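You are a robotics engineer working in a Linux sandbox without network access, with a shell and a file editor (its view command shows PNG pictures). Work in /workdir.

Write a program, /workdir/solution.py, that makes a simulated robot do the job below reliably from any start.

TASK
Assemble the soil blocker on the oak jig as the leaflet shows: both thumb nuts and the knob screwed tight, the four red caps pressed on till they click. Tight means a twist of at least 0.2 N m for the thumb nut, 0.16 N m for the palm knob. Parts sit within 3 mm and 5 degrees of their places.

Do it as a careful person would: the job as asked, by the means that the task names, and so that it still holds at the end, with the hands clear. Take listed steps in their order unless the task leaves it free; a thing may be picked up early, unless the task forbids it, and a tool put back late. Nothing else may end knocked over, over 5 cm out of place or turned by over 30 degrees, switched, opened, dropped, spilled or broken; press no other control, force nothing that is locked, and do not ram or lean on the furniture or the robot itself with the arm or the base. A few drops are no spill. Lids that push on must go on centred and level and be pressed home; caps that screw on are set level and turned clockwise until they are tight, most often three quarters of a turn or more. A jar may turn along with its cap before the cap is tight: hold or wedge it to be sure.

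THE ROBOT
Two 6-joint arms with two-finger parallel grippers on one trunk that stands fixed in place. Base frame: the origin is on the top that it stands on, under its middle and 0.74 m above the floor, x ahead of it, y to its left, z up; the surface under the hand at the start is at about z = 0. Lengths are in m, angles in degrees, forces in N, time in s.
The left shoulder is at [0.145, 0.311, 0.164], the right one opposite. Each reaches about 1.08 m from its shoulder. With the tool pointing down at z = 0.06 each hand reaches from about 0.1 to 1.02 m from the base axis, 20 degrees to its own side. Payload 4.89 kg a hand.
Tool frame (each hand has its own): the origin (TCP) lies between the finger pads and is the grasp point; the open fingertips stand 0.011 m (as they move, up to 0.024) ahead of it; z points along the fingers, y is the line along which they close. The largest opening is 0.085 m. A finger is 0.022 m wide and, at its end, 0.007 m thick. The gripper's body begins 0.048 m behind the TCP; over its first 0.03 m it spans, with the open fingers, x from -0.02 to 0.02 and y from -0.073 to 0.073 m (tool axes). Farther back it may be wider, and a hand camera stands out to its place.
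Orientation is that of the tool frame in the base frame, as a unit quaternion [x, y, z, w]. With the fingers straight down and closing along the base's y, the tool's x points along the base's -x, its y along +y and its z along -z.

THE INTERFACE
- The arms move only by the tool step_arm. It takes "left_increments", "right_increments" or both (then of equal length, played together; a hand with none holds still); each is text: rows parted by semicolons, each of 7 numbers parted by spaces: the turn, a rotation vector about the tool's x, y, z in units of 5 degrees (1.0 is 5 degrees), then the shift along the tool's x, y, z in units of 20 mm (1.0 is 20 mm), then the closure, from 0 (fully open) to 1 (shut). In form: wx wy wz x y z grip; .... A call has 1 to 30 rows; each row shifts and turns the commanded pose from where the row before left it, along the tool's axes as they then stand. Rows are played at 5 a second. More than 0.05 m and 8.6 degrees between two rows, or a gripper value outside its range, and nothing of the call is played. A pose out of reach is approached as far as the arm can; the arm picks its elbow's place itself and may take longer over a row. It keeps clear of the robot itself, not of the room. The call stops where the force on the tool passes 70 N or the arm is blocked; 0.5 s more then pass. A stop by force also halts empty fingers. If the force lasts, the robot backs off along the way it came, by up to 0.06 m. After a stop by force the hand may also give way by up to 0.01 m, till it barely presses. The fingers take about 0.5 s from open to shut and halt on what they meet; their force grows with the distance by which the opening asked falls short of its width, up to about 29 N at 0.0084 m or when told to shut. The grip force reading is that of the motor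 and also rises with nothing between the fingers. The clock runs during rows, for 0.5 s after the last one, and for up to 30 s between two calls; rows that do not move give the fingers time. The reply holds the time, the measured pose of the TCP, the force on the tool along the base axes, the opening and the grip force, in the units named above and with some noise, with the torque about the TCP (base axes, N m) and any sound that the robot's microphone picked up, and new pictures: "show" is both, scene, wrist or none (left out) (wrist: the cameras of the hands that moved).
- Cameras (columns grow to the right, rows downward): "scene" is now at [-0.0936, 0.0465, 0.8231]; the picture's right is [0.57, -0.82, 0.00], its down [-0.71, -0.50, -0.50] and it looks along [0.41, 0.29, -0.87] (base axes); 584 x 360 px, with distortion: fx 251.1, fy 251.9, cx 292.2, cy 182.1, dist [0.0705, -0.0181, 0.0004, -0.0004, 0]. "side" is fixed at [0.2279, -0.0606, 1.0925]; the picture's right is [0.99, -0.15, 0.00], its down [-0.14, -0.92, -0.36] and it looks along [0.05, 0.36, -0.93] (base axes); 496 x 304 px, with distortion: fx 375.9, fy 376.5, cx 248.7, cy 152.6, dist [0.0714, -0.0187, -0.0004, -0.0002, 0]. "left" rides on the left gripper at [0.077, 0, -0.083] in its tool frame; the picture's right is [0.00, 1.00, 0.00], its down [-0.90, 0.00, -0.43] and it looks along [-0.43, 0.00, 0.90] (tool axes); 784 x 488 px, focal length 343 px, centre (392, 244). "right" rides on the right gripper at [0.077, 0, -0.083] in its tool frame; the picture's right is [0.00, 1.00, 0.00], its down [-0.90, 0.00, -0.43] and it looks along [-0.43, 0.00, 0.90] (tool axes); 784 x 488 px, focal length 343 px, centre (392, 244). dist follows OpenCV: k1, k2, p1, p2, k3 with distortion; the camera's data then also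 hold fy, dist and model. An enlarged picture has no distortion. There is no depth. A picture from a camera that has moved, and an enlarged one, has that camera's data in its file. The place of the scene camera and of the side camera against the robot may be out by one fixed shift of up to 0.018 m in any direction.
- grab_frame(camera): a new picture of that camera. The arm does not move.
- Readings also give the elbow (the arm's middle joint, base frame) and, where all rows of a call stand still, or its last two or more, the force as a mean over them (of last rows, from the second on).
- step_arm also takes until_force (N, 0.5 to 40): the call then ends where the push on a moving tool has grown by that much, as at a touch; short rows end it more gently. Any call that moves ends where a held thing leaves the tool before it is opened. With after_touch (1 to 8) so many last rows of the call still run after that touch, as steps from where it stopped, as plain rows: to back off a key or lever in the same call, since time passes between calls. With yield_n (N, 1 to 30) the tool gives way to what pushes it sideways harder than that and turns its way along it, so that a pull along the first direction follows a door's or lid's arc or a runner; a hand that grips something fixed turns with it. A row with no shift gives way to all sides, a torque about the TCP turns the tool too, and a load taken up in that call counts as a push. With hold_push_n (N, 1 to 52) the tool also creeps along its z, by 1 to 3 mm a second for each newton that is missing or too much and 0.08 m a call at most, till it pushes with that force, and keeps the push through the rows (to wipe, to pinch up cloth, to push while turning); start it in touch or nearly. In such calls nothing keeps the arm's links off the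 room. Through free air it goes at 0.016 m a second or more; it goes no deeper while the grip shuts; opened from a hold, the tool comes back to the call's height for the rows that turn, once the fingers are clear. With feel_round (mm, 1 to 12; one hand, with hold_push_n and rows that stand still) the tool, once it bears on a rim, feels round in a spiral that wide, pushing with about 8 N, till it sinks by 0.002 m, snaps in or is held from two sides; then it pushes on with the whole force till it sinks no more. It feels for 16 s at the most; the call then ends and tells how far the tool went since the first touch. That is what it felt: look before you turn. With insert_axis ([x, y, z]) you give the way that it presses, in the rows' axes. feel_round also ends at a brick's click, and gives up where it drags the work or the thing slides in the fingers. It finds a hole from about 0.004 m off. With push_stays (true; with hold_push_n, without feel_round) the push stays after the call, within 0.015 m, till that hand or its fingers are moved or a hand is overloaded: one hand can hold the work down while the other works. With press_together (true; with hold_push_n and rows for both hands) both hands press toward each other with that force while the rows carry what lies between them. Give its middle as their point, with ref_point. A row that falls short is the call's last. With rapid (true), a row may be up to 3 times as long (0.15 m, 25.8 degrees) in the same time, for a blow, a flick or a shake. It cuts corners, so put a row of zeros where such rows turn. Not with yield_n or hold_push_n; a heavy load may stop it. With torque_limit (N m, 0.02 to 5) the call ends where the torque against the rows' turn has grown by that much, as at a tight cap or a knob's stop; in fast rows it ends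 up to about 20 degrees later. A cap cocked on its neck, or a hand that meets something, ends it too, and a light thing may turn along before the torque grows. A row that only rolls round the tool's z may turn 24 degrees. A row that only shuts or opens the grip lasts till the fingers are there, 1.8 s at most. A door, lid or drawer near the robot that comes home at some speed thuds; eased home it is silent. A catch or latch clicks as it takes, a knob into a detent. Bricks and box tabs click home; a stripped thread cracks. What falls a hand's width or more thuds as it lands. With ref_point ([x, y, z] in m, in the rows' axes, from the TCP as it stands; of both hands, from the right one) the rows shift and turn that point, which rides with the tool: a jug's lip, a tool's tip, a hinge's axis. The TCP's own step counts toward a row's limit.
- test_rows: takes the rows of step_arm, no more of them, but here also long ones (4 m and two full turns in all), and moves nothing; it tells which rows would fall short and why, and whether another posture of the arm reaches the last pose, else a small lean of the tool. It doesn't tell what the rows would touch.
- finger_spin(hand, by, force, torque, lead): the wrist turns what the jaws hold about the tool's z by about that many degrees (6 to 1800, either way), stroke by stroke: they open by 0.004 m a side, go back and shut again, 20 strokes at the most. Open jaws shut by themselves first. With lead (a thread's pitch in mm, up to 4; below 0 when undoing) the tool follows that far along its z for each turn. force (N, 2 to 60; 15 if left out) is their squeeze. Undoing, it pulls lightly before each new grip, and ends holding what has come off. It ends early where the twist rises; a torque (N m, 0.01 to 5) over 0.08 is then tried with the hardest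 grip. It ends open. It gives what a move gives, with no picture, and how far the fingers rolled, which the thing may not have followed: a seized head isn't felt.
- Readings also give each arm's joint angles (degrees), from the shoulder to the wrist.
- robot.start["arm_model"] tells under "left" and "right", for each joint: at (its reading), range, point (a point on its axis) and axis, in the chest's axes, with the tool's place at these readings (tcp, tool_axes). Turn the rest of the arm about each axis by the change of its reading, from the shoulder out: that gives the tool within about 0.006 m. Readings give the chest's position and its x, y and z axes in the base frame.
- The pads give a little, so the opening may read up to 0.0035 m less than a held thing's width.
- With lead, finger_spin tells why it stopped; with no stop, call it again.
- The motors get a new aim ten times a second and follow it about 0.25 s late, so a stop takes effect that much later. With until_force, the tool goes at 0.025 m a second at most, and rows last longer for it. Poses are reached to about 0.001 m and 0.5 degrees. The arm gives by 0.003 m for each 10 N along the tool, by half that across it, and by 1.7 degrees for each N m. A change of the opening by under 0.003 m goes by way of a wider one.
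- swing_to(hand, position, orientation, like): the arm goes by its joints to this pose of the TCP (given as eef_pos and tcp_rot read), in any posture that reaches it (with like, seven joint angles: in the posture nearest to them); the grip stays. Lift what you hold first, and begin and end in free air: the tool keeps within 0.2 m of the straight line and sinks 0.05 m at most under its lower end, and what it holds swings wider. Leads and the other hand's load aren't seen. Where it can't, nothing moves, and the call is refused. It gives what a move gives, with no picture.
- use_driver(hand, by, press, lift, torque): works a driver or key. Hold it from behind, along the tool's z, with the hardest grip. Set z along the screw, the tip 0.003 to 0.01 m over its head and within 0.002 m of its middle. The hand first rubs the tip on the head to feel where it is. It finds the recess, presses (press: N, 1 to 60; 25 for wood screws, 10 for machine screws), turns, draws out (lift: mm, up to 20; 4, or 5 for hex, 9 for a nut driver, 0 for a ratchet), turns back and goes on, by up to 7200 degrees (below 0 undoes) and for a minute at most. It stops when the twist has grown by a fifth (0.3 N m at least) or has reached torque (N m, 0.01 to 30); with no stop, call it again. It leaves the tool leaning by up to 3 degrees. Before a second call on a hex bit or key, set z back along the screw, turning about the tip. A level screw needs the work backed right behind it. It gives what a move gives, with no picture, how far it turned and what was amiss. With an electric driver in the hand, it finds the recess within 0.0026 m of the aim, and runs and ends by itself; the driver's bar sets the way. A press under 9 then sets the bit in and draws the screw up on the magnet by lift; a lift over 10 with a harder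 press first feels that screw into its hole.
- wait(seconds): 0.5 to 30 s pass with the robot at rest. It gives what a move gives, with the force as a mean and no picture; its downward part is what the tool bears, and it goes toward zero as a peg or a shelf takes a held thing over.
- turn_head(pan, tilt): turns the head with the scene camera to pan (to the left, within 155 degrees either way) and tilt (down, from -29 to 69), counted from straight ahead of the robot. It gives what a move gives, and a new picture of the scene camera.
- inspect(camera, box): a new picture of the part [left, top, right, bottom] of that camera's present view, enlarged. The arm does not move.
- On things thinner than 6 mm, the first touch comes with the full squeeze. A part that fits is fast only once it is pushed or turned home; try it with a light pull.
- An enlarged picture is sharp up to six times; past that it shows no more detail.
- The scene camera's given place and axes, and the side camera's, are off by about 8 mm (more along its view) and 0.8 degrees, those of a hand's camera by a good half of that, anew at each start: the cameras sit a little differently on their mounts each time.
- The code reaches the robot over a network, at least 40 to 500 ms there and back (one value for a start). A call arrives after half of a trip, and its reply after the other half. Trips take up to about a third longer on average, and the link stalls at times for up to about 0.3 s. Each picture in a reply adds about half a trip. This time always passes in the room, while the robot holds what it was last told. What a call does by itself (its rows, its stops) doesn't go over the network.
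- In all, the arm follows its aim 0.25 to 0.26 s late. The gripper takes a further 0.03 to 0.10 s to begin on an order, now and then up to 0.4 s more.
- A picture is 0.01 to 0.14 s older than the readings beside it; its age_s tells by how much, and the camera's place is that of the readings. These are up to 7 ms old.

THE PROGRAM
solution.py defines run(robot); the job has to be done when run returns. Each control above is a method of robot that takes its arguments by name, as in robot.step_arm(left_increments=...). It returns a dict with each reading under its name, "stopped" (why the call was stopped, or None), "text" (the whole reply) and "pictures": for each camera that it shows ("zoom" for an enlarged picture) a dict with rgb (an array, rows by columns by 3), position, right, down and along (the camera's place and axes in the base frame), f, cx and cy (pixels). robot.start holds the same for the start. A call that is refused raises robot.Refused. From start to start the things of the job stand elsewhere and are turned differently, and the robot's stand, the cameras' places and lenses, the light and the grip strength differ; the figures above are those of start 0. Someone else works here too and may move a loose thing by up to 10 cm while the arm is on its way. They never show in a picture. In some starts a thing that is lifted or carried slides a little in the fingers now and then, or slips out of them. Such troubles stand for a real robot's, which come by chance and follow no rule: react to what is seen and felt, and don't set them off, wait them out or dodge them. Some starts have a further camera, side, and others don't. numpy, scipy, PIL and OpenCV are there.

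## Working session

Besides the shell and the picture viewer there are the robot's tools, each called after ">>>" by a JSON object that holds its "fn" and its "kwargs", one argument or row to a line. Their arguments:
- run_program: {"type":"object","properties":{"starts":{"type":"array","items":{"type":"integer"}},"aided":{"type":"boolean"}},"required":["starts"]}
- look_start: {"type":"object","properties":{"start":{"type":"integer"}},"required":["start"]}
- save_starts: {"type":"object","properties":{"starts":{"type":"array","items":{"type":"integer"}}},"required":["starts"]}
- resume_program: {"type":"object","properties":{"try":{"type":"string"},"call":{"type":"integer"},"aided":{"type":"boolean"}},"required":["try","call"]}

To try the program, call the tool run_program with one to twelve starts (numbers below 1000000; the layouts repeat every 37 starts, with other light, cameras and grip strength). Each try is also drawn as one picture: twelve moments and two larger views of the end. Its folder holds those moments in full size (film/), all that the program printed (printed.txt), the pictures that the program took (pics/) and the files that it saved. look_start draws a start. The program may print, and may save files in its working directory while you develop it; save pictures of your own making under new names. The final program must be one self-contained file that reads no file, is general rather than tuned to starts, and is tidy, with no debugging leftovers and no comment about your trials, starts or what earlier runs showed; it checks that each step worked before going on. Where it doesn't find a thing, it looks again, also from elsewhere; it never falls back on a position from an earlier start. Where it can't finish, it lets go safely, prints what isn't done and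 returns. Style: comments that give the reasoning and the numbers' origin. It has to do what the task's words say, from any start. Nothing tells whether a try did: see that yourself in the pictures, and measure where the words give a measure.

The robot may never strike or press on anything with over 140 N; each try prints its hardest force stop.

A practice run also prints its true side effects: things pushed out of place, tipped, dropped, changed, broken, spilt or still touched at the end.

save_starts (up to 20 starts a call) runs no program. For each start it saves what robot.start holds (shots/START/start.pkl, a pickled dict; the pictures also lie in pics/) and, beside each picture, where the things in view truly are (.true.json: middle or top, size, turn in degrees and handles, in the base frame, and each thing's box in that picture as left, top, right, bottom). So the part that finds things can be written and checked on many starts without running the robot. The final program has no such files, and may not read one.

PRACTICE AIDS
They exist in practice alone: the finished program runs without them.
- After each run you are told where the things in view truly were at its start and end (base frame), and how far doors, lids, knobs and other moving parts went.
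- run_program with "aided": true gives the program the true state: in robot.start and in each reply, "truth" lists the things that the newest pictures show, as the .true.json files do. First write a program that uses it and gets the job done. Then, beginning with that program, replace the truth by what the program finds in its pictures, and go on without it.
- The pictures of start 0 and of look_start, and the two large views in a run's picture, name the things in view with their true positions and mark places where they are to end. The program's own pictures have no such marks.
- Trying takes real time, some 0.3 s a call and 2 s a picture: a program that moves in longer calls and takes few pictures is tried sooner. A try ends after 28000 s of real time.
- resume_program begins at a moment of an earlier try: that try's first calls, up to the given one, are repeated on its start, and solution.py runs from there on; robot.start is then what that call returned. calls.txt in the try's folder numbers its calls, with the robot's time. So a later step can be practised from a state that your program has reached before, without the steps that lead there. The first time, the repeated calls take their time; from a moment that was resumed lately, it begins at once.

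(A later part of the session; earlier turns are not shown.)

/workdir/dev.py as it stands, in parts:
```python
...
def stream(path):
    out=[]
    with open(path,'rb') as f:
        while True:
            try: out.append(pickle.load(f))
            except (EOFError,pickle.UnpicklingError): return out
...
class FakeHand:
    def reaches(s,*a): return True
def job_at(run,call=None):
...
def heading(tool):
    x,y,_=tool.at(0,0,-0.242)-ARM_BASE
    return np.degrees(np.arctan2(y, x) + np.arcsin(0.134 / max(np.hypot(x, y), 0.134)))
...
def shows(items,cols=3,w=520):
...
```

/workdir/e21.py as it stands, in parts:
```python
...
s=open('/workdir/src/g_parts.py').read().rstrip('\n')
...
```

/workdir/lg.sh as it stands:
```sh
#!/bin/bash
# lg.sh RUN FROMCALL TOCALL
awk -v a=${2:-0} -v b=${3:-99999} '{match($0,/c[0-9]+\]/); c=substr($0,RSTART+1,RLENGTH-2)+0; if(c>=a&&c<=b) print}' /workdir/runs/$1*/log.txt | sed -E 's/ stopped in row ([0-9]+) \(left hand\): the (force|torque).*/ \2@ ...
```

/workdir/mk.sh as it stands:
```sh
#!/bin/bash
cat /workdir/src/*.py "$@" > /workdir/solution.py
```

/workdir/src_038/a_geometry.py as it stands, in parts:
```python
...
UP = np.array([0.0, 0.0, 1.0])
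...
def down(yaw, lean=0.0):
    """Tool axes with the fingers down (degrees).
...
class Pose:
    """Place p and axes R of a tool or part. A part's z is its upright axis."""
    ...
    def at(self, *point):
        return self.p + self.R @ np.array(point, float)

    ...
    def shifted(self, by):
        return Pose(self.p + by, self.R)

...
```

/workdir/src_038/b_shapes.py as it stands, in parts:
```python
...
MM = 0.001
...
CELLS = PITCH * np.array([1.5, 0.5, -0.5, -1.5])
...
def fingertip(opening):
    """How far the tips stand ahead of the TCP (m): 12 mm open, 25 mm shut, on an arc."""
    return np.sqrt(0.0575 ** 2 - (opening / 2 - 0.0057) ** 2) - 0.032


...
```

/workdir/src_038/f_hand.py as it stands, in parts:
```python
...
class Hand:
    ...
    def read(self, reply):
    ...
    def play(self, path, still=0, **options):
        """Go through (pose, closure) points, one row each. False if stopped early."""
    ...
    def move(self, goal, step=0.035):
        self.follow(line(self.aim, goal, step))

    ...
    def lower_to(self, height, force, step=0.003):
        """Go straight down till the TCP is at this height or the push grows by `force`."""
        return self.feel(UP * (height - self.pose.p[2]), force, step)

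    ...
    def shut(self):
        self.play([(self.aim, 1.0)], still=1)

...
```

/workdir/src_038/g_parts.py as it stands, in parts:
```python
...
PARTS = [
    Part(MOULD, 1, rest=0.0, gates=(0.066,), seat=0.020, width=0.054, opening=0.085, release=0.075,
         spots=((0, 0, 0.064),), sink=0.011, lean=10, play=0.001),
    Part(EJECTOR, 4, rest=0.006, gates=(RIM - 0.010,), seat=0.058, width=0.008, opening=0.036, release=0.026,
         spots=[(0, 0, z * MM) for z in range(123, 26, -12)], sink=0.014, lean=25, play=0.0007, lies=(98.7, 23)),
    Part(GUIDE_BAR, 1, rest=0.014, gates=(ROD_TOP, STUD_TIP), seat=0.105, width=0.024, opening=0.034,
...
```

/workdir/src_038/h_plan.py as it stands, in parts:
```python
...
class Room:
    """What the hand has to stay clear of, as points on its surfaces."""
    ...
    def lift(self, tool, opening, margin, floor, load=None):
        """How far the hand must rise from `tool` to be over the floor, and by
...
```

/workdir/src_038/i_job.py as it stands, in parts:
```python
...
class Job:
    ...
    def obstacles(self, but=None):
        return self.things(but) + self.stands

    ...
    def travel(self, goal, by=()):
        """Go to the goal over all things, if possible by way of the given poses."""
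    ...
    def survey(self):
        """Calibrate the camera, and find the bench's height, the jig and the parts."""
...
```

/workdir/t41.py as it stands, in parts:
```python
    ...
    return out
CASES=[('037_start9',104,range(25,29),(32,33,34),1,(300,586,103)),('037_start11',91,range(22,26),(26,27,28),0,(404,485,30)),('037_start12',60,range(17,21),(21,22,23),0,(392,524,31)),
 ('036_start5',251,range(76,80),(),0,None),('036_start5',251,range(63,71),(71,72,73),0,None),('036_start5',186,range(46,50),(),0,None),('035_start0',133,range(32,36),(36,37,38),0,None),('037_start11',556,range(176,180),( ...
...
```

```bash
cd /workdir; cat > x3.py <<'E'


def _xa(s):
    s.survey(); h = s.hand; h.shut()
    out = []
    for name, p in (('post', s.jig.pose.at(CELLS[2] * MM, -0.0135, 0.066)), ('post', s.jig.pose.at(CELLS[1] * MM + 0.0135, 0, 0.066)), ('bench', s.jig.pose.at(-0.16, -0.07, 0))):
        tool = Pose(p + fingertip(0) * UP, down(0 if len(out) != 0 else 90))
        s.travel(tool.shifted(0.06 * UP)); h.move(tool.shifted(0.008 * UP), step=0.015)
        h.lower_to(tool.p[2] - 0.006, force=3, step=0.001)
        h.play([(h.aim, 1.0)], still=2)
        out.append(f"{name} raw {(h.pose.p[2] - h.bias[2]) * 1000:.2f} touch-vision {(h.pose.p[2] - tool.p[2]) * 1000:.2f} f {h.force[2]:.1f};")
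        h.move(h.aim.shifted(0.04 * UP), step=0.015)
    print(f'bench {s.bench*1000:.2f} bias {h.bias[2]*1000:.2f}', *out)
    s.done = {p: p.count for p in PARTS}
Job.assemble = _xa
E
./mk.sh trace.py x3.py
```

```text
(no output)
```

>>> {"fn": "run_program", "kwargs": {
  "starts": [0,3,12,17],
  "aided": true
}}

```text
start 0: the program ran to its end; ended at 92 s after 28 calls; force stops 0; side effects: none; picture: runs/040_start0/film.png
truly, at the start (base frame, m): four-cell mould middle [0.494, 0.533, 0.053], turned -89.0 degrees; guide bar middle [0.354, 0.464, 0.019], turned -85.0 degrees; press bar middle [0.414, 0.468, 0.025], turned -85.0 degrees; ejector middle [0.529, 0.319, 0.077], turned -100.0 degrees; spring middle [0.328, 0.198, 0.041], turned 81.0 degrees; ejector middle [0.608, 0.305, 0.077], turned -100.0 degrees; spring middle [0.318, 0.135, 0.041], turned 81.0 degrees; ejector middle [0.515, 0.24, 0.077], turned -100.0 degrees; spring middle [0.384, 0.189, 0.041], turned 81.0 degrees; ejector middle [0.594, 0.226, 0.077], turned -100.0 degrees; spring middle [0.374, 0.126, 0.041], turned 81.0 degrees; push cap middle [0.215, 0.216, 0.016], turned 81.0 degrees; push cap middle [0.205, 0.152, 0.016], turned 81.0 degrees; push cap middle [0.271, 0.207, 0.016], turned 81.0 degrees; push cap middle [0.261, 0.143, 0.016], turned 81.0 degrees; thumb nut middle [0.159, 0.224, 0.015], turned 81.0 degrees
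truly, at the end (base frame, m): four-cell mould middle [0.494, 0.533, 0.053], turned -89.0 degrees; guide bar middle [0.354, 0.464, 0.019], turned -85.0 degrees; press bar middle [0.414, 0.468, 0.025], turned -85.0 degrees; ejector middle [0.529, 0.319, 0.077], turned -100.0 degrees; spring middle [0.328, 0.198, 0.041], turned 81.0 degrees; ejector middle [0.608, 0.305, 0.077], turned -100.0 degrees; spring middle [0.318, 0.135, 0.041], turned 81.0 degrees; ejector middle [0.515, 0.24, 0.077], turned -100.0 degrees; spring middle [0.384, 0.189, 0.041], turned 81.0 degrees; ejector middle [0.594, 0.226, 0.077], turned -100.0 degrees; spring middle [0.374, 0.126, 0.041], turned 81.0 degrees; push cap middle [0.215, 0.216, 0.016], turned 81.0 degrees; push cap middle [0.205, 0.152, 0.016], turned 81.0 degrees; push cap middle [0.271, 0.207, 0.016], turned 81.0 degrees; push cap middle [0.261, 0.143, 0.016], turned 81.0 degrees; thumb nut middle [0.159, 0.224, 0.015], turned 81.0 degrees
stopped: there is no clear way for the arm
not done: 1 x mould
not done: 4 x ejector
not done: 1 x guide bar
not done: 2 x thumb nut
not done: 4 x spring
not done: 1 x press bar
not done: 4 x cap
not done: 1 x knob

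start 3: the program ran to its end; ended at 91 s after 28 calls; force stops 0; side effects: none; picture: runs/040_start3/film.png
truly, at the start (base frame, m): four-cell mould middle [0.53, 0.526, 0.053], turned -106.0 degrees; guide bar middle [0.365, 0.478, 0.019], turned -88.0 degrees; press bar middle [0.425, 0.48, 0.025], turned -88.0 degrees; ejector middle [0.469, 0.312, 0.077], turned -94.0 degrees; spring middle [0.308, 0.233, 0.041], turned 100.0 degrees; ejector middle [0.549, 0.306, 0.077], turned -94.0 degrees; spring middle [0.319, 0.17, 0.041], turned 100.0 degrees; ejector middle [0.463, 0.232, 0.077], turned -94.0 degrees; spring middle [0.364, 0.242, 0.041], turned 100.0 degrees; ejector middle [0.543, 0.226, 0.077], turned -94.0 degrees; spring middle [0.375, 0.179, 0.041], turned 100.0 degrees; push cap middle [0.196, 0.213, 0.016], turned 100.0 degrees; push cap middle [0.207, 0.15, 0.016], turned 100.0 degrees; push cap middle [0.252, 0.223, 0.016], turned 100.0 degrees; push cap middle [0.263, 0.16, 0.016], turned 100.0 degrees; thumb nut middle [0.139, 0.204, 0.015], turned 100.0 degrees
truly, at the end (base frame, m): four-cell mould middle [0.53, 0.526, 0.053], turned -106.0 degrees; guide bar middle [0.365, 0.478, 0.019], turned -88.0 degrees; press bar middle [0.425, 0.48, 0.025], turned -88.0 degrees; ejector middle [0.469, 0.312, 0.077], turned -94.0 degrees; spring middle [0.308, 0.233, 0.041], turned 100.0 degrees; ejector middle [0.549, 0.306, 0.077], turned -94.0 degrees; spring middle [0.319, 0.17, 0.041], turned 100.0 degrees; ejector middle [0.463, 0.232, 0.077], turned -94.0 degrees; spring middle [0.364, 0.242, 0.041], turned 100.0 degrees; ejector middle [0.543, 0.226, 0.077], turned -94.0 degrees; spring middle [0.375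, 0.179, 0.041], turned 100.0 degrees; push cap middle [0.196, 0.213, 0.016], turned 100.0 degrees; push cap middle [0.207, 0.15, 0.016], turned 100.0 degrees; push cap middle [0.252, 0.223, 0.016], turned 100.0 degrees; push cap middle [0.263, 0.16, 0.016], turned 100.0 degrees; thumb nut middle [0.139, 0.204, 0.015], turned 100.0 degrees
stopped: there is no clear way for the arm
not done: 1 x mould
not done: 4 x ejector
not done: 1 x guide bar
not done: 2 x thumb nut
not done: 4 x spring
not done: 1 x press bar
not done: 4 x cap
not done: 1 x knob

start 12: the program ran to its end; ended at 94 s after 28 calls; force stops 0; side effects: none; picture: runs/040_start12/film.png
truly, at the start (base frame, m): four-cell mould middle [0.549, 0.525, 0.053], turned -98.0 degrees; guide bar middle [0.388, 0.473, 0.019], turned -88.0 degrees; press bar middle [0.448, 0.475, 0.025], turned -88.0 degrees; ejector middle [0.499, 0.321, 0.077], turned -93.0 degrees; spring middle [0.427, 0.146, 0.041], turned 91.0 degrees; ejector middle [0.579, 0.316, 0.077], turned -93.0 degrees; spring middle [0.428, 0.082, 0.041], turned 91.0 degrees; ejector middle [0.494, 0.241, 0.077], turned -93.0 degrees; spring middle [0.484, 0.147, 0.041], turned 91.0 degrees; ejector middle [0.574, 0.236, 0.077], turned -93.0 degrees; spring middle [0.485, 0.083, 0.041], turned 91.0 degrees; push cap middle [0.313, 0.144, 0.016], turned 91.0 degrees; push cap middle [0.314, 0.08, 0.016], turned 91.0 degrees; push cap middle [0.37, 0.145, 0.016], turned 91.0 degrees; push cap middle [0.371, 0.081, 0.016], turned 91.0 degrees; thumb nut middle [0.256, 0.143, 0.015], turned 91.0 degrees
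truly, at the end (base frame, m): four-cell mould middle [0.549, 0.525, 0.053], turned -98.0 degrees; guide bar middle [0.388, 0.473, 0.019], turned -88.0 degrees; press bar middle [0.448, 0.475, 0.025], turned -88.0 degrees; ejector middle [0.499, 0.321, 0.077], turned -93.0 degrees; spring middle [0.427, 0.146, 0.041], turned 91.0 degrees; ejector middle [0.579, 0.316, 0.077], turned -93.0 degrees; spring middle [0.428, 0.082, 0.041], turned 91.0 degrees; ejector middle [0.494, 0.241, 0.077], turned -93.0 degrees; spring middle [0.484, 0.147, 0.041], turned 91.0 degrees; ejector middle [0.574, 0.236, 0.077], turned -93.0 degrees; spring middle [0.485, 0.083, 0.041], turned 91.0 degrees; push cap middle [0.313, 0.144, 0.016], turned 91.0 degrees; push cap middle [0.314, 0.08, 0.016], turned 91.0 degrees; push cap middle [0.37, 0.145, 0.016], turned 91.0 degrees; push cap middle [0.371, 0.081, 0.016], turned 91.0 degrees; thumb nut middle [0.256, 0.143, 0.015], turned 91.0 degrees
stopped: there is no clear way for the arm
not done: 1 x mould
not done: 4 x ejector
not done: 1 x guide bar
not done: 2 x thumb nut
not done: 4 x spring
not done: 1 x press bar
not done: 4 x cap
not done: 1 x knob

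start 17: the program ran to its end; ended at 87 s after 28 calls; force stops 0; side effects: none; picture: runs/040_start17/film.png
truly, at the start (base frame, m): four-cell mould middle [0.518, 0.522, 0.053], turned -99.0 degrees; guide bar middle [0.349, 0.528, 0.019], turned -89.0 degrees; press bar middle [0.409, 0.529, 0.025], turned -89.0 degrees; ejector middle [0.491, 0.318, 0.077], turned -94.0 degrees; spring middle [0.329, 0.24, 0.041], turned 95.0 degrees; ejector middle [0.571, 0.312, 0.077], turned -94.0 degrees; spring middle [0.335, 0.176, 0.041], turned 95.0 degrees; ejector middle [0.485, 0.238, 0.077], turned -94.0 degrees; spring middle [0.386, 0.245, 0.041], turned 95.0 degrees; ejector middle [0.565, 0.232, 0.077], turned -94.0 degrees; spring middle [0.391, 0.181, 0.041], turned 95.0 degrees; push cap middle [0.215, 0.23, 0.016], turned 95.0 degrees; push cap middle [0.221, 0.166, 0.016], turned 95.0 degrees; push cap middle [0.272, 0.235, 0.016], turned 95.0 degrees; push cap middle [0.278, 0.171, 0.016], turned 95.0 degrees; thumb nut middle [0.159, 0.225, 0.015], turned 95.0 degrees
truly, at the end (base frame, m): four-cell mould middle [0.518, 0.522, 0.053], turned -99.0 degrees; guide bar middle [0.349, 0.528, 0.019], turned -89.0 degrees; press bar middle [0.409, 0.529, 0.025], turned -89.0 degrees; ejector middle [0.491, 0.318, 0.077], turned -94.0 degrees; spring middle [0.329, 0.24, 0.041], turned 95.0 degrees; ejector middle [0.571, 0.312, 0.077], turned -94.0 degrees; spring middle [0.335, 0.176, 0.041], turned 95.0 degrees; ejector middle [0.485, 0.238, 0.077], turned -94.0 degrees; spring middle [0.386, 0.245, 0.041], turned 95.0 degrees; ejector middle [0.565, 0.232, 0.077], turned -94.0 degrees; spring middle [0.391, 0.181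, 0.041], turned 95.0 degrees; push cap middle [0.215, 0.23, 0.016], turned 95.0 degrees; push cap middle [0.221, 0.166, 0.016], turned 95.0 degrees; push cap middle [0.272, 0.235, 0.016], turned 95.0 degrees; push cap middle [0.278, 0.171, 0.016], turned 95.0 degrees; thumb nut middle [0.159, 0.225, 0.015], turned 95.0 degrees
stopped: there is no clear way for the arm
not done: 1 x mould
not done: 4 x ejector
not done: 1 x guide bar
not done: 2 x thumb nut
not done: 4 x spring
not done: 1 x press bar
not done: 4 x cap
not done: 1 x knob
```

```bash
cd /workdir; python - <<'E'
import re
s=open('x3.py').read()
s=s.replace("""(('post', s.jig.pose.at(CELLS[2] * MM, -0.0135, 0.066)), ('post', s.jig.pose.at(CELLS[1] * MM + 0.0135, 0, 0.066)), ('bench', s.jig.pose.at(-0.16, -0.07, 0)))""","""(('post', s.jig.pose.at(CELLS[3] * MM - 0.0135, 0, 0.066)), ('bench', s.jig.pose.at(-0.16, -0.05, 0)))""").replace("down(0 if len(out) != 0 else 90)","down(0)")
open('x3.py','w').write(s)
from dev import *
for r in ('038_start0','038_start3','037_start12','038_start17'):
    j=job_at(r,stream(f'runs/{r}/states.pkl')[0]['calls']); room=Room(j.obstacles())
    for p in (j.jig.pose.at(CELLS[3] * MM - 0.0135, 0, 0.066), j.jig.pose.at(-0.16, -0.05, 0)):
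        tool=Pose(p+fingertip(0)*UP,down(0)); print(r,heading(tool),room.lift(tool.shifted(0.005*UP),0,0.002,0))
E
./mk.sh trace.py x3.py
```

```text
038_start0 29.023879205819267 -0.002999780755299405
038_start0 5.489402728956993 -0.005465666417558048
038_start3 29.08688672630675 -0.002999780755299405
038_start3 5.5906469332709925 -0.006438152884239316
037_start12 28.92527079174538 -0.002999780755299405
037_start12 5.4827594003362385 -0.006574371283158957
038_start17 29.36050323530771 -0.002999780755299405
038_start17 5.7861836530065345 -0.0071739449842687306
```

>>> {"fn": "run_program", "kwargs": {
  "starts": [0,3,12,17],
  "aided": true
}}

```text
start 0: the program ran to its end; ended at 89 s after 27 calls; force stops 0; side effects: none; picture: runs/041_start0/film.png
truly, at the start (base frame, m): four-cell mould middle [0.494, 0.533, 0.053], turned -89.0 degrees; guide bar middle [0.354, 0.464, 0.019], turned -85.0 degrees; press bar middle [0.414, 0.468, 0.025], turned -85.0 degrees; ejector middle [0.529, 0.319, 0.077], turned -100.0 degrees; spring middle [0.328, 0.198, 0.041], turned 81.0 degrees; ejector middle [0.608, 0.305, 0.077], turned -100.0 degrees; spring middle [0.318, 0.135, 0.041], turned 81.0 degrees; ejector middle [0.515, 0.24, 0.077], turned -100.0 degrees; spring middle [0.384, 0.189, 0.041], turned 81.0 degrees; ejector middle [0.594, 0.226, 0.077], turned -100.0 degrees; spring middle [0.374, 0.126, 0.041], turned 81.0 degrees; push cap middle [0.215, 0.216, 0.016], turned 81.0 degrees; push cap middle [0.205, 0.152, 0.016], turned 81.0 degrees; push cap middle [0.271, 0.207, 0.016], turned 81.0 degrees; push cap middle [0.261, 0.143, 0.016], turned 81.0 degrees; thumb nut middle [0.159, 0.224, 0.015], turned 81.0 degrees
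truly, at the end (base frame, m): four-cell mould middle [0.494, 0.533, 0.053], turned -89.0 degrees; guide bar middle [0.354, 0.464, 0.019], turned -85.0 degrees; press bar middle [0.414, 0.468, 0.025], turned -85.0 degrees; ejector middle [0.529, 0.319, 0.077], turned -100.0 degrees; spring middle [0.328, 0.198, 0.041], turned 81.0 degrees; ejector middle [0.608, 0.305, 0.077], turned -100.0 degrees; spring middle [0.318, 0.135, 0.041], turned 81.0 degrees; ejector middle [0.515, 0.24, 0.077], turned -100.0 degrees; spring middle [0.384, 0.189, 0.041], turned 81.0 degrees; ejector middle [0.594, 0.226, 0.077], turned -100.0 degrees; spring middle [0.374, 0.126, 0.041], turned 81.0 degrees; push cap middle [0.215, 0.216, 0.016], turned 81.0 degrees; push cap middle [0.205, 0.152, 0.016], turned 81.0 degrees; push cap middle [0.271, 0.207, 0.016], turned 81.0 degrees; push cap middle [0.261, 0.143, 0.016], turned 81.0 degrees; thumb nut middle [0.159, 0.224, 0.015], turned 81.0 degrees
stopped: the hand did not get to its goal (out of reach)
not done: 1 x mould
not done: 4 x ejector
not done: 1 x guide bar
not done: 2 x thumb nut
not done: 4 x spring
not done: 1 x press bar
not done: 4 x cap
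not done: 1 x knob

start 3: the program ran to its end; ended at 80 s after 24 calls; force stops 0; side effects: none; picture: runs/041_start3/film.png
truly, at the start (base frame, m): four-cell mould middle [0.53, 0.526, 0.053], turned -106.0 degrees; guide bar middle [0.365, 0.478, 0.019], turned -88.0 degrees; press bar middle [0.425, 0.48, 0.025], turned -88.0 degrees; ejector middle [0.469, 0.312, 0.077], turned -94.0 degrees; spring middle [0.308, 0.233, 0.041], turned 100.0 degrees; ejector middle [0.549, 0.306, 0.077], turned -94.0 degrees; spring middle [0.319, 0.17, 0.041], turned 100.0 degrees; ejector middle [0.463, 0.232, 0.077], turned -94.0 degrees; spring middle [0.364, 0.242, 0.041], turned 100.0 degrees; ejector middle [0.543, 0.226, 0.077], turned -94.0 degrees; spring middle [0.375, 0.179, 0.041], turned 100.0 degrees; push cap middle [0.196, 0.213, 0.016], turned 100.0 degrees; push cap middle [0.207, 0.15, 0.016], turned 100.0 degrees; push cap middle [0.252, 0.223, 0.016], turned 100.0 degrees; push cap middle [0.263, 0.16, 0.016], turned 100.0 degrees; thumb nut middle [0.139, 0.204, 0.015], turned 100.0 degrees
truly, at the end (base frame, m): four-cell mould middle [0.53, 0.526, 0.053], turned -106.0 degrees; guide bar middle [0.365, 0.478, 0.019], turned -88.0 degrees; press bar middle [0.425, 0.48, 0.025], turned -88.0 degrees; ejector middle [0.469, 0.312, 0.077], turned -94.0 degrees; spring middle [0.308, 0.233, 0.041], turned 100.0 degrees; ejector middle [0.549, 0.306, 0.077], turned -94.0 degrees; spring middle [0.319, 0.17, 0.041], turned 100.0 degrees; ejector middle [0.463, 0.232, 0.077], turned -94.0 degrees; spring middle [0.364, 0.242, 0.041], turned 100.0 degrees; ejector middle [0.543, 0.226, 0.077], turned -94.0 degrees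; spring middle [0.375, 0.179, 0.041], turned 100.0 degrees; push cap middle [0.196, 0.213, 0.016], turned 100.0 degrees; push cap middle [0.207, 0.15, 0.016], turned 100.0 degrees; push cap middle [0.252, 0.223, 0.016], turned 100.0 degrees; push cap middle [0.263, 0.16, 0.016], turned 100.0 degrees; thumb nut middle [0.139, 0.204, 0.015], turned 100.0 degrees
stopped: the hand did not get to its goal (out of reach)
not done: 1 x mould
not done: 4 x ejector
not done: 1 x guide bar
not done: 2 x thumb nut
not done: 4 x spring
not done: 1 x press bar
not done: 4 x cap
not done: 1 x knob

start 12: the program ran to its end; ended at 82 s after 24 calls; force stops 0; side effects: none; picture: runs/041_start12/film.png
truly, at the start (base frame, m): four-cell mould middle [0.549, 0.525, 0.053], turned -98.0 degrees; guide bar middle [0.388, 0.473, 0.019], turned -88.0 degrees; press bar middle [0.448, 0.475, 0.025], turned -88.0 degrees; ejector middle [0.499, 0.321, 0.077], turned -93.0 degrees; spring middle [0.427, 0.146, 0.041], turned 91.0 degrees; ejector middle [0.579, 0.316, 0.077], turned -93.0 degrees; spring middle [0.428, 0.082, 0.041], turned 91.0 degrees; ejector middle [0.494, 0.241, 0.077], turned -93.0 degrees; spring middle [0.484, 0.147, 0.041], turned 91.0 degrees; ejector middle [0.574, 0.236, 0.077], turned -93.0 degrees; spring middle [0.485, 0.083, 0.041], turned 91.0 degrees; push cap middle [0.313, 0.144, 0.016], turned 91.0 degrees; push cap middle [0.314, 0.08, 0.016], turned 91.0 degrees; push cap middle [0.37, 0.145, 0.016], turned 91.0 degrees; push cap middle [0.371, 0.081, 0.016], turned 91.0 degrees; thumb nut middle [0.256, 0.143, 0.015], turned 91.0 degrees
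truly, at the end (base frame, m): four-cell mould middle [0.549, 0.525, 0.053], turned -98.0 degrees; guide bar middle [0.388, 0.473, 0.019], turned -88.0 degrees; press bar middle [0.448, 0.475, 0.025], turned -88.0 degrees; ejector middle [0.499, 0.321, 0.077], turned -93.0 degrees; spring middle [0.427, 0.146, 0.041], turned 91.0 degrees; ejector middle [0.579, 0.316, 0.077], turned -93.0 degrees; spring middle [0.428, 0.082, 0.041], turned 91.0 degrees; ejector middle [0.494, 0.241, 0.077], turned -93.0 degrees; spring middle [0.484, 0.147, 0.041], turned 91.0 degrees; ejector middle [0.574, 0.236, 0.077], turned -93.0 degrees; spring middle [0.485, 0.083, 0.041], turned 91.0 degrees; push cap middle [0.313, 0.144, 0.016], turned 91.0 degrees; push cap middle [0.314, 0.08, 0.016], turned 91.0 degrees; push cap middle [0.37, 0.145, 0.016], turned 91.0 degrees; push cap middle [0.371, 0.081, 0.016], turned 91.0 degrees; thumb nut middle [0.256, 0.143, 0.015], turned 91.0 degrees
stopped: the hand did not get to its goal (out of reach)
not done: 1 x mould
not done: 4 x ejector
not done: 1 x guide bar
not done: 2 x thumb nut
not done: 4 x spring
not done: 1 x press bar
not done: 4 x cap
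not done: 1 x knob

start 17: the program ran to its end; ended at 84 s after 27 calls; force stops 0; side effects: none; picture: runs/041_start17/film.png
truly, at the start (base frame, m): four-cell mould middle [0.518, 0.522, 0.053], turned -99.0 degrees; guide bar middle [0.349, 0.528, 0.019], turned -89.0 degrees; press bar middle [0.409, 0.529, 0.025], turned -89.0 degrees; ejector middle [0.491, 0.318, 0.077], turned -94.0 degrees; spring middle [0.329, 0.24, 0.041], turned 95.0 degrees; ejector middle [0.571, 0.312, 0.077], turned -94.0 degrees; spring middle [0.335, 0.176, 0.041], turned 95.0 degrees; ejector middle [0.485, 0.238, 0.077], turned -94.0 degrees; spring middle [0.386, 0.245, 0.041], turned 95.0 degrees; ejector middle [0.565, 0.232, 0.077], turned -94.0 degrees; spring middle [0.391, 0.181, 0.041], turned 95.0 degrees; push cap middle [0.215, 0.23, 0.016], turned 95.0 degrees; push cap middle [0.221, 0.166, 0.016], turned 95.0 degrees; push cap middle [0.272, 0.235, 0.016], turned 95.0 degrees; push cap middle [0.278, 0.171, 0.016], turned 95.0 degrees; thumb nut middle [0.159, 0.225, 0.015], turned 95.0 degrees
truly, at the end (base frame, m): four-cell mould middle [0.518, 0.522, 0.053], turned -99.0 degrees; guide bar middle [0.349, 0.528, 0.019], turned -89.0 degrees; press bar middle [0.409, 0.529, 0.025], turned -89.0 degrees; ejector middle [0.491, 0.318, 0.077], turned -94.0 degrees; spring middle [0.329, 0.24, 0.041], turned 95.0 degrees; ejector middle [0.571, 0.312, 0.077], turned -94.0 degrees; spring middle [0.335, 0.176, 0.041], turned 95.0 degrees; ejector middle [0.485, 0.238, 0.077], turned -94.0 degrees; spring middle [0.386, 0.245, 0.041], turned 95.0 degrees; ejector middle [0.565, 0.232, 0.077], turned -94.0 degrees; spring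 middle [0.391, 0.181, 0.041], turned 95.0 degrees; push cap middle [0.215, 0.23, 0.016], turned 95.0 degrees; push cap middle [0.221, 0.166, 0.016], turned 95.0 degrees; push cap middle [0.272, 0.235, 0.016], turned 95.0 degrees; push cap middle [0.278, 0.171, 0.016], turned 95.0 degrees; thumb nut middle [0.159, 0.225, 0.015], turned 95.0 degrees
stopped: the hand did not get to its goal (out of reach)
not done: 1 x mould
not done: 4 x ejector
not done: 1 x guide bar
not done: 2 x thumb nut
not done: 4 x spring
not done: 1 x press bar
not done: 4 x cap
not done: 1 x knob
```

```bash
cd /workdir; for s in 0 3 12 17; do echo == $s; W=260 ./lg.sh 041_start$s 17 | grep -v "^ " | tail -6; done; tail -12 runs/041_start3/calls.txt; head -30 runs/041_start3/printed.txt
```

```text
== 0
[ 36 c19] take_stock 
[ 36 c19] -> bench 0.7 jig [262.6 469.6 0.7] y90.0 t0.0 mould:1 ejector:4 guide bar:1 thumb nut:2 spring:4 press bar:1 cap:4 knob:1
[ 89 c27] end cpu 106.433083292
== 3
[ 35 c19] take_stock 
[ 35 c19] -> bench 0.1 jig [263.1 470.1 0.1] y90.1 t0.0 mould:1 ejector:4 guide bar:1 thumb nut:2 spring:4 press bar:1 cap:4 knob:1
[ 80 c24] end cpu 106.664388087
== 12
[ 37 c19] take_stock 
[ 37 c19] -> bench 1.0 jig [263.5 469.7 1. ] y90.0 t0.0 mould:1 ejector:4 guide bar:1 thumb nut:2 spring:4 press bar:1 cap:4 knob:1
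[ 82 c24] end cpu 105.683186141
== 17
[ 32 c19] take_stock 
[ 32 c19] -> bench 1.0 jig [262.7 470.9 1. ] y90.1 t0.0 mould:1 ejector:4 guide bar:1 thumb nut:2 spring:4 press bar:1 cap:4 knob:1
[ 84 c27] end cpu 107.563542996
13 24.3 s grab_frame
14 27.4 s step_arm
15 27.6 s grab_frame
16 31.7 s step_arm
17 31.9 s grab_frame
18 34.8 s step_arm
19 35.0 s grab_frame
20 66.8 s step_arm
21 72.5 s step_arm
22 74.2 s step_arm
23 75.3 s step_arm
24 79.7 s step_arm
stopped: the hand did not get to its goal (out of reach)
not done: 1 x mould
not done: 4 x ejector
not done: 1 x guide bar
not done: 2 x thumb nut
not done: 4 x spring
not done: 1 x press bar
not done: 4 x cap
not done: 1 x knob
```

View /workdir/runs/041_start3/film.png

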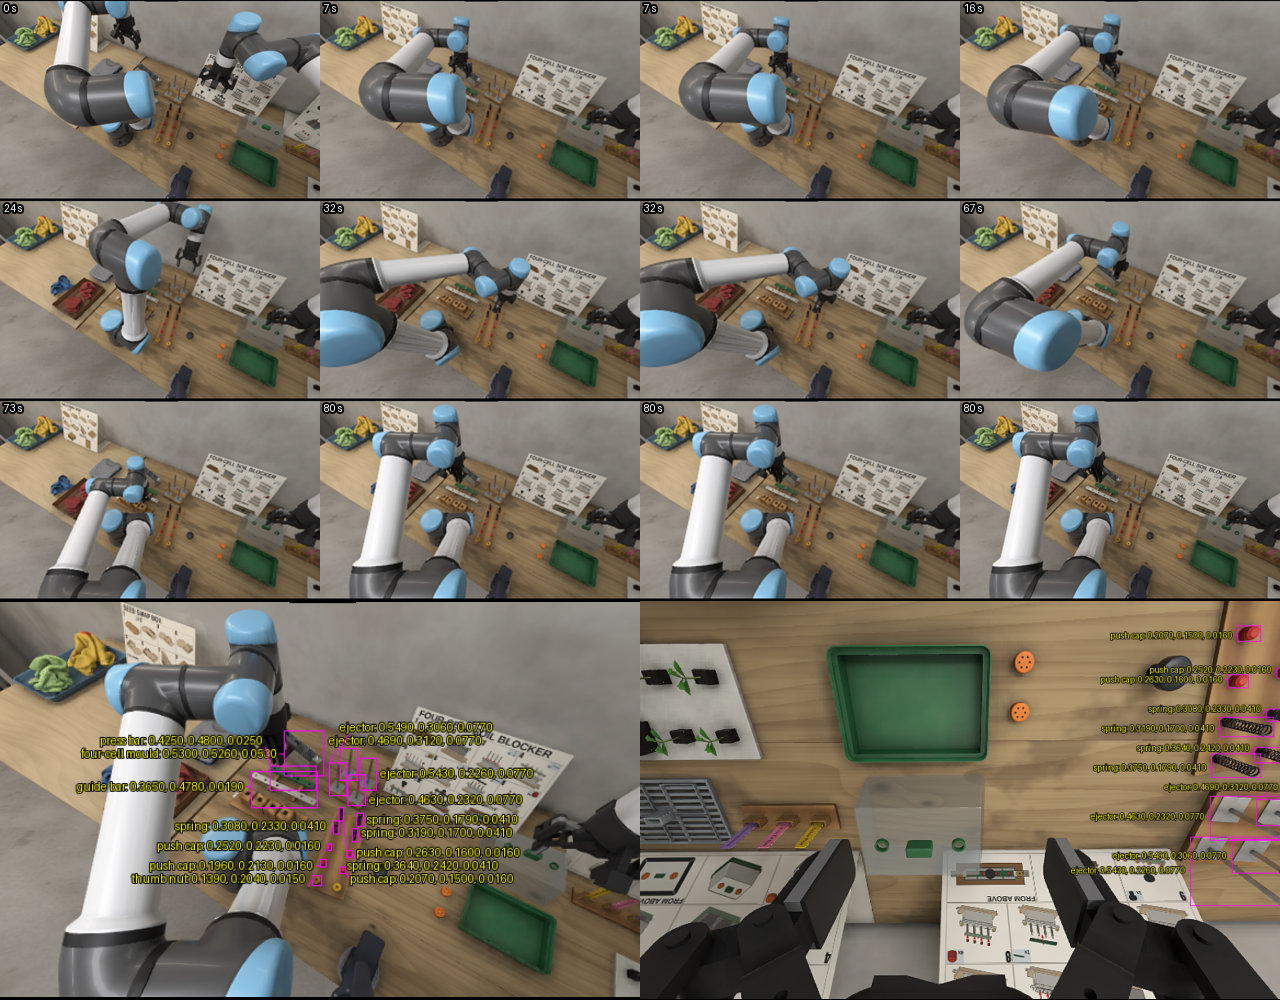

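```bash
cd /workdir; cat > x3.py <<'E'


def _xa(s):
    s.survey(); h = s.hand; h.shut()
    out = []; room = Room(s.obstacles()); done = []
    for x, y in itertools.product(np.arange(0.32, 0.62, 0.02), np.arange(0.28, 0.45, 0.02)):
        p = np.array([x, y, s.bench]); tool = Pose(p + fingertip(0) * UP, down(0))
        if len(done) >= 3 or any(np.linalg.norm(p - q) < 0.09 for q in done) or room.lift(tool, 0, 0.008, -1) > 0 or not h.reaches(tool): continue
        done.append(p)
        s.travel(tool.shifted(0.06 * UP)); h.move(tool.shifted(0.008 * UP), step=0.015)
        h.lower_to(tool.p[2] - 0.006, force=3, step=0.001)
        z0 = h.pose.p[2]
        h.play([(h.aim, 1.0)], still=2)
        out.append(f"\n{x:.2f} {y:.2f} raw {(h.pose.p[2] - h.bias[2]) * 1000:.2f} touch-vision {(z0 - tool.p[2]) * 1000:.2f} {(h.pose.p[2] - tool.p[2]) * 1000:.2f} f {h.force[2]:.1f};")
        h.move(h.aim.shifted(0.04 * UP), step=0.015)
    print(f'bench {s.bench*1000:.2f} bias {h.bias[2]*1000:.2f}', *out)
    s.done = {p: p.count for p in PARTS}
Job.assemble = _xa
E
python - <<'E'
from dev import *
for r in ('038_start0','038_start3','037_start12','038_start17'):
    j=job_at(r,stream(f'runs/{r}/states.pkl')[0]['calls']); room=Room(j.obstacles())
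    print(r,[(round(x,2),round(y,2)) for x, y in itertools.product(np.arange(0.32, 0.62, 0.02).tolist(), np.arange(0.28, 0.45, 0.02).tolist()) if room.lift(Pose([x,y,fingertip(0)],down(0)),0,0.008,-1)<=0])
E
./mk.sh trace.py x3.py
```

```text
038_start0 [(0.32, 0.28), (0.32, 0.3), (0.34, 0.28), (0.34, 0.3), (0.36, 0.28), (0.36, 0.3), (0.38, 0.28), (0.38, 0.3), (0.4, 0.28), (0.4, 0.3), (0.4, 0.32), (0.4, 0.34), (0.42, 0.28), (0.42, 0.3), (0.42, 0.32), (0.42, 0.34), (0.44, 0.28), (0.44, 0.3), (0.44, 0.32), (0.44, 0.34), (0.46, 0.28), (0.46, 0.3), (0.46, 0.32), (0.56, 0.38), (0.56, 0.4), (0.56, 0.42), (0.56, 0.44), (0.6, 0.4), (0.6, 0.42), (0.6, 0.44)]
038_start3 [(0.34, 0.32), (0.36, 0.32), (0.38, 0.32), (0.4, 0.3), (0.4, 0.32), (0.58, 0.38), (0.58, 0.44), (0.6, 0.38), (0.6, 0.4), (0.6, 0.42), (0.6, 0.44)]
037_start12 [(0.32, 0.28), (0.32, 0.3), (0.34, 0.28), (0.34, 0.3), (0.34, 0.32), (0.34, 0.34), (0.34, 0.36), (0.34, 0.38), (0.34, 0.4), (0.34, 0.42), (0.34, 0.44), (0.36, 0.28), (0.36, 0.3), (0.36, 0.32), (0.36, 0.34), (0.36, 0.36), (0.38, 0.28), (0.38, 0.3), (0.4, 0.28), (0.4, 0.3), (0.42, 0.28), (0.42, 0.3), (0.44, 0.28), (0.6, 0.4), (0.6, 0.42), (0.6, 0.44)]
038_start17 [(0.34, 0.32), (0.34, 0.34), (0.34, 0.36), (0.36, 0.32), (0.36, 0.34), (0.36, 0.36), (0.38, 0.32), (0.38, 0.34), (0.38, 0.36), (0.4, 0.32), (0.4, 0.34), (0.4, 0.36), (0.4, 0.38), (0.4, 0.4), (0.42, 0.3), (0.42, 0.32), (0.42, 0.34), (0.42, 0.36), (0.42, 0.38), (0.42, 0.4), (0.58, 0.44), (0.6, 0.4), (0.6, 0.42), (0.6, 0.44)]
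```

>>> {"fn": "run_program", "kwargs": {
  "starts": [0,3,12,17],
  "aided": true
}}

```text
start 0: the program ran to its end; ended at 116 s after 40 calls; force stops 0; side effects: none; picture: runs/042_start0/film.png
truly, at the start (base frame, m): four-cell mould middle [0.494, 0.533, 0.053], turned -89.0 degrees; guide bar middle [0.354, 0.464, 0.019], turned -85.0 degrees; press bar middle [0.414, 0.468, 0.025], turned -85.0 degrees; ejector middle [0.529, 0.319, 0.077], turned -100.0 degrees; spring middle [0.328, 0.198, 0.041], turned 81.0 degrees; ejector middle [0.608, 0.305, 0.077], turned -100.0 degrees; spring middle [0.318, 0.135, 0.041], turned 81.0 degrees; ejector middle [0.515, 0.24, 0.077], turned -100.0 degrees; spring middle [0.384, 0.189, 0.041], turned 81.0 degrees; ejector middle [0.594, 0.226, 0.077], turned -100.0 degrees; spring middle [0.374, 0.126, 0.041], turned 81.0 degrees; push cap middle [0.215, 0.216, 0.016], turned 81.0 degrees; push cap middle [0.205, 0.152, 0.016], turned 81.0 degrees; push cap middle [0.271, 0.207, 0.016], turned 81.0 degrees; push cap middle [0.261, 0.143, 0.016], turned 81.0 degrees; thumb nut middle [0.159, 0.224, 0.015], turned 81.0 degrees
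truly, at the end (base frame, m): four-cell mould middle [0.494, 0.533, 0.053], turned -89.0 degrees; guide bar middle [0.354, 0.464, 0.019], turned -85.0 degrees; press bar middle [0.414, 0.468, 0.025], turned -85.0 degrees; ejector middle [0.529, 0.319, 0.077], turned -100.0 degrees; spring middle [0.328, 0.198, 0.041], turned 81.0 degrees; ejector middle [0.608, 0.305, 0.077], turned -100.0 degrees; spring middle [0.318, 0.135, 0.041], turned 81.0 degrees; ejector middle [0.515, 0.24, 0.077], turned -100.0 degrees; spring middle [0.384, 0.189, 0.041], turned 81.0 degrees; ejector middle [0.594, 0.226, 0.077], turned -100.0 degrees; spring middle [0.374, 0.126, 0.041], turned 81.0 degrees; push cap middle [0.215, 0.216, 0.016], turned 81.0 degrees; push cap middle [0.205, 0.152, 0.016], turned 81.0 degrees; push cap middle [0.271, 0.207, 0.016], turned 81.0 degrees; push cap middle [0.261, 0.143, 0.016], turned 81.0 degrees; thumb nut middle [0.159, 0.224, 0.015], turned 81.0 degrees
bench 0.54 bias 1.04 
0.32 0.28 raw 23.90 touch-vision -0.82 -0.82 f 0.1; 
0.40 0.34 raw 23.80 touch-vision -0.92 -0.92 f 0.5; 
0.56 0.38 raw 23.80 touch-vision -0.92 -0.92 f 0.4;

start 3: the program ran to its end; ended at 103 s after 34 calls; force stops 0; side effects: none; picture: runs/042_start3/film.png
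truly, at the start (base frame, m): four-cell mould middle [0.53, 0.526, 0.053], turned -106.0 degrees; guide bar middle [0.365, 0.478, 0.019], turned -88.0 degrees; press bar middle [0.425, 0.48, 0.025], turned -88.0 degrees; ejector middle [0.469, 0.312, 0.077], turned -94.0 degrees; spring middle [0.308, 0.233, 0.041], turned 100.0 degrees; ejector middle [0.549, 0.306, 0.077], turned -94.0 degrees; spring middle [0.319, 0.17, 0.041], turned 100.0 degrees; ejector middle [0.463, 0.232, 0.077], turned -94.0 degrees; spring middle [0.364, 0.242, 0.041], turned 100.0 degrees; ejector middle [0.543, 0.226, 0.077], turned -94.0 degrees; spring middle [0.375, 0.179, 0.041], turned 100.0 degrees; push cap middle [0.196, 0.213, 0.016], turned 100.0 degrees; push cap middle [0.207, 0.15, 0.016], turned 100.0 degrees; push cap middle [0.252, 0.223, 0.016], turned 100.0 degrees; push cap middle [0.263, 0.16, 0.016], turned 100.0 degrees; thumb nut middle [0.139, 0.204, 0.015], turned 100.0 degrees
truly, at the end (base frame, m): four-cell mould middle [0.53, 0.526, 0.053], turned -106.0 degrees; guide bar middle [0.365, 0.478, 0.019], turned -88.0 degrees; press bar middle [0.425, 0.48, 0.025], turned -88.0 degrees; ejector middle [0.469, 0.312, 0.077], turned -94.0 degrees; spring middle [0.308, 0.233, 0.041], turned 100.0 degrees; ejector middle [0.549, 0.306, 0.077], turned -94.0 degrees; spring middle [0.319, 0.17, 0.041], turned 100.0 degrees; ejector middle [0.463, 0.232, 0.077], turned -94.0 degrees; spring middle [0.364, 0.242, 0.041], turned 100.0 degrees; ejector middle [0.543, 0.226, 0.077], turned -94.0 degrees; spring middle [0.375, 0.179, 0.041], turned 100.0 degrees; push cap middle [0.196, 0.213, 0.016], turned 100.0 degrees; push cap middle [0.207, 0.15, 0.016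], turned 100.0 degrees; push cap middle [0.252, 0.223, 0.016], turned 100.0 degrees; push cap middle [0.263, 0.16, 0.016], turned 100.0 degrees; thumb nut middle [0.139, 0.204, 0.015], turned 100.0 degrees
bench 0.25 bias 1.14 
0.34 0.32 raw 23.90 touch-vision -0.43 -0.43 f 1.2; 
0.58 0.38 raw 24.00 touch-vision -0.33 -0.33 f 0.4;

start 12: the program ran to its end; ended at 116 s after 40 calls; force stops 0; side effects: none; picture: runs/042_start12/film.png
truly, at the start (base frame, m): four-cell mould middle [0.549, 0.525, 0.053], turned -98.0 degrees; guide bar middle [0.388, 0.473, 0.019], turned -88.0 degrees; press bar middle [0.448, 0.475, 0.025], turned -88.0 degrees; ejector middle [0.499, 0.321, 0.077], turned -93.0 degrees; spring middle [0.427, 0.146, 0.041], turned 91.0 degrees; ejector middle [0.579, 0.316, 0.077], turned -93.0 degrees; spring middle [0.428, 0.082, 0.041], turned 91.0 degrees; ejector middle [0.494, 0.241, 0.077], turned -93.0 degrees; spring middle [0.484, 0.147, 0.041], turned 91.0 degrees; ejector middle [0.574, 0.236, 0.077], turned -93.0 degrees; spring middle [0.485, 0.083, 0.041], turned 91.0 degrees; push cap middle [0.313, 0.144, 0.016], turned 91.0 degrees; push cap middle [0.314, 0.08, 0.016], turned 91.0 degrees; push cap middle [0.37, 0.145, 0.016], turned 91.0 degrees; push cap middle [0.371, 0.081, 0.016], turned 91.0 degrees; thumb nut middle [0.256, 0.143, 0.015], turned 91.0 degrees
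truly, at the end (base frame, m): four-cell mould middle [0.549, 0.525, 0.053], turned -98.0 degrees; guide bar middle [0.388, 0.473, 0.019], turned -88.0 degrees; press bar middle [0.448, 0.475, 0.025], turned -88.0 degrees; ejector middle [0.499, 0.321, 0.077], turned -93.0 degrees; spring middle [0.427, 0.146, 0.041], turned 91.0 degrees; ejector middle [0.579, 0.316, 0.077], turned -93.0 degrees; spring middle [0.428, 0.082, 0.041], turned 91.0 degrees; ejector middle [0.494, 0.241, 0.077], turned -93.0 degrees; spring middle [0.484, 0.147, 0.041], turned 91.0 degrees; ejector middle [0.574, 0.236, 0.077], turned -93.0 degrees; spring middle [0.485, 0.083, 0.041], turned 91.0 degrees; push cap middle [0.313, 0.144, 0.016], turned 91.0 degrees; push cap middle [0.314, 0.08, 0.016], turned 91.0 degrees; push cap middle [0.37, 0.145, 0.016], turned 91.0 degrees; push cap middle [0.371, 0.081, 0.016], turned 91.0 degrees; thumb nut middle [0.256, 0.143, 0.015], turned 91.0 degrees
bench 1.17 bias 1.10 
0.32 0.28 raw 23.90 touch-vision -1.38 -1.38 f 0.5; 
0.34 0.38 raw 23.80 touch-vision -1.58 -1.48 f 0.1; 
0.42 0.28 raw 23.80 touch-vision -1.48 -1.48 f 0.2;

start 17: the program ran to its end; ended at 109 s after 40 calls; force stops 0; side effects: none; picture: runs/042_start17/film.png
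truly, at the start (base frame, m): four-cell mould middle [0.518, 0.522, 0.053], turned -99.0 degrees; guide bar middle [0.349, 0.528, 0.019], turned -89.0 degrees; press bar middle [0.409, 0.529, 0.025], turned -89.0 degrees; ejector middle [0.491, 0.318, 0.077], turned -94.0 degrees; spring middle [0.329, 0.24, 0.041], turned 95.0 degrees; ejector middle [0.571, 0.312, 0.077], turned -94.0 degrees; spring middle [0.335, 0.176, 0.041], turned 95.0 degrees; ejector middle [0.485, 0.238, 0.077], turned -94.0 degrees; spring middle [0.386, 0.245, 0.041], turned 95.0 degrees; ejector middle [0.565, 0.232, 0.077], turned -94.0 degrees; spring middle [0.391, 0.181, 0.041], turned 95.0 degrees; push cap middle [0.215, 0.23, 0.016], turned 95.0 degrees; push cap middle [0.221, 0.166, 0.016], turned 95.0 degrees; push cap middle [0.272, 0.235, 0.016], turned 95.0 degrees; push cap middle [0.278, 0.171, 0.016], turned 95.0 degrees; thumb nut middle [0.159, 0.225, 0.015], turned 95.0 degrees
truly, at the end (base frame, m): four-cell mould middle [0.518, 0.522, 0.053], turned -99.0 degrees; guide bar middle [0.349, 0.528, 0.019], turned -89.0 degrees; press bar middle [0.409, 0.529, 0.025], turned -89.0 degrees; ejector middle [0.491, 0.318, 0.077], turned -94.0 degrees; spring middle [0.329, 0.24, 0.041], turned 95.0 degrees; ejector middle [0.571, 0.312, 0.077], turned -94.0 degrees; spring middle [0.335, 0.176, 0.041], turned 95.0 degrees; ejector middle [0.485, 0.238, 0.077], turned -94.0 degrees; spring middle [0.386, 0.245, 0.041], turned 95.0 degrees; ejector middle [0.565, 0.232, 0.077], turned -94.0 degrees; spring middle [0.391, 0.181, 0.041], turned 95.0 degrees; push cap middle [0.215, 0.23, 0.016], turned 95.0 degrees; push cap middle [0.221, 0.166, 0.016], turned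 95.0 degrees; push cap middle [0.272, 0.235, 0.016], turned 95.0 degrees; push cap middle [0.278, 0.171, 0.016], turned 95.0 degrees; thumb nut middle [0.159, 0.225, 0.015], turned 95.0 degrees
bench 1.14 bias 0.19 
0.34 0.32 raw 24.00 touch-vision -2.17 -2.17 f 0.2; 
0.40 0.40 raw 24.00 touch-vision -2.17 -2.17 f 0.1; 
0.58 0.40 raw 24.00 touch-vision -2.17 -2.17 f 0.2;
```

```bash
cd /workdir; grep -h "test:" runs/038_start*/log.txt | sed -E 's/^\[.*\] +test: //; s/[0-9]+(\.[0-9]+)?/N/g' | sort | uniq -c | sort -rn | head -12; grep -h "test:" runs/038_start0/log.txt | sed -n '1,6p;60,64p'; python - <<'E'
from dev import *
shows([('038_start0',[71,72,73,74,75,76])],3,520)
E
```

```text
     70 left hand would fall short: row N, N (row N: the arm would meet the robot's body; short by N m and N degrees; another posture of the arm reache
     17 left hand would fall short: row N (row N: the arm would meet the robot's body; short by N m and N degrees; no clear posture reaches the last pos
     13 left hand would fall short: row N, N (row N: the arm would meet the robot's body; short by N m and N degrees; no clear posture reaches the last
     11 left hand would fall short: row N, N (row N: the arm would meet the robot's body; short by N m and N degrees; another posture of the arm reaches
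      3 left hand would fall short: row N, N (row N: the arm would meet the robot's body; short by N m and N degrees; no clear posture reaches the last 
      3 left hand would fall short: row N, N (row N: the arm would meet the robot's body; short by N m and N degrees; another posture of the arm reaches 
      2 left hand would fall short: row N, N, N, N (row N: the arm would meet the robot's body; short by N m and N degrees; another posture of the arm 
      2 left hand would fall short: row N, N (row N: the arm can't take that pose from this posture; short by N m and N degrees; no clear posture reache
      2 left hand would fall short: row N (row N: the arm would meet the robot's body; short by N m and N degrees; another posture of the arm reaches t
      1 left hand would fall short: row N, N, N, N (row N: the arm would meet the robot's body; short by N m and N degrees; no clear posture reaches the
      1 left hand would fall short: row N, N, N (row N: the arm would meet the robot's body; short by N m and N degrees; no clear posture reaches the l
      1 left hand would fall short: row N, N (row N: the arm would meet the robot's body; short by N m and N degrees; no clear posture reaches the last p
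[    36 c23]    test: left hand would fall short: row 2 (row 2: the arm would meet the robot's body; short by 0.004 m and 0.0 degrees; no clear posture reaches the last pos
[   644 c331]    test: left hand would fall short: row 1, 2 (row 1: the arm would meet the robot's body; short by 0.381 m and 77.0 degrees; another posture of the arm reache
[   644 c332]    test: left hand would fall short: row 1, 2 (row 1: the arm would meet the robot's body; short by 0.384 m and 80.0 degrees; another posture of the arm reache
[   644 c333]    test: left hand would fall short: row 1, 2 (row 1: the arm would meet the robot's body; short by 0.379 m and 86.0 degrees; another posture of the arm reache
[   644 c334]    test: left hand would fall short: row 1, 2 (row 1: the arm would meet the robot's body; short by 0.388 m and 75.0 degrees; another posture of the arm reache
[   644 c335]    test: left hand would fall short: row 1, 2 (row 1: the arm would meet the robot's body; short by 0.384 m and 83.0 degrees; another posture of the arm reache
[   670 c398]    test: left hand would fall short: row 1, 2 (row 1: the arm would meet the robot's body; short by 0.399 m and 91.0 degrees; another posture of the arm reache
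[   670 c399]    test: left hand would fall short: row 1, 2 (row 1: the arm would meet the robot's body; short by 0.411 m and 91.0 degrees; another posture of the arm reache
[   702 c410]    test: left hand would fall short: row 1, 2, 3, 4 (row 1: the arm would meet the robot's body; short by 0.209 m and 82.0 degrees; another posture of the arm 
[  1778 c1069]    test: left hand would fall short: row 1, 2 (row 1: the arm would meet the robot's body; short by 0.105 m and 0.0 degrees; no clear posture reaches the last 
[  1837 c1082]    test: left hand would fall short: row 1, 2 (row 1: the arm would meet the robot's body; short by 0.017 m and 17.0 degrees; no clear posture reaches the last
```

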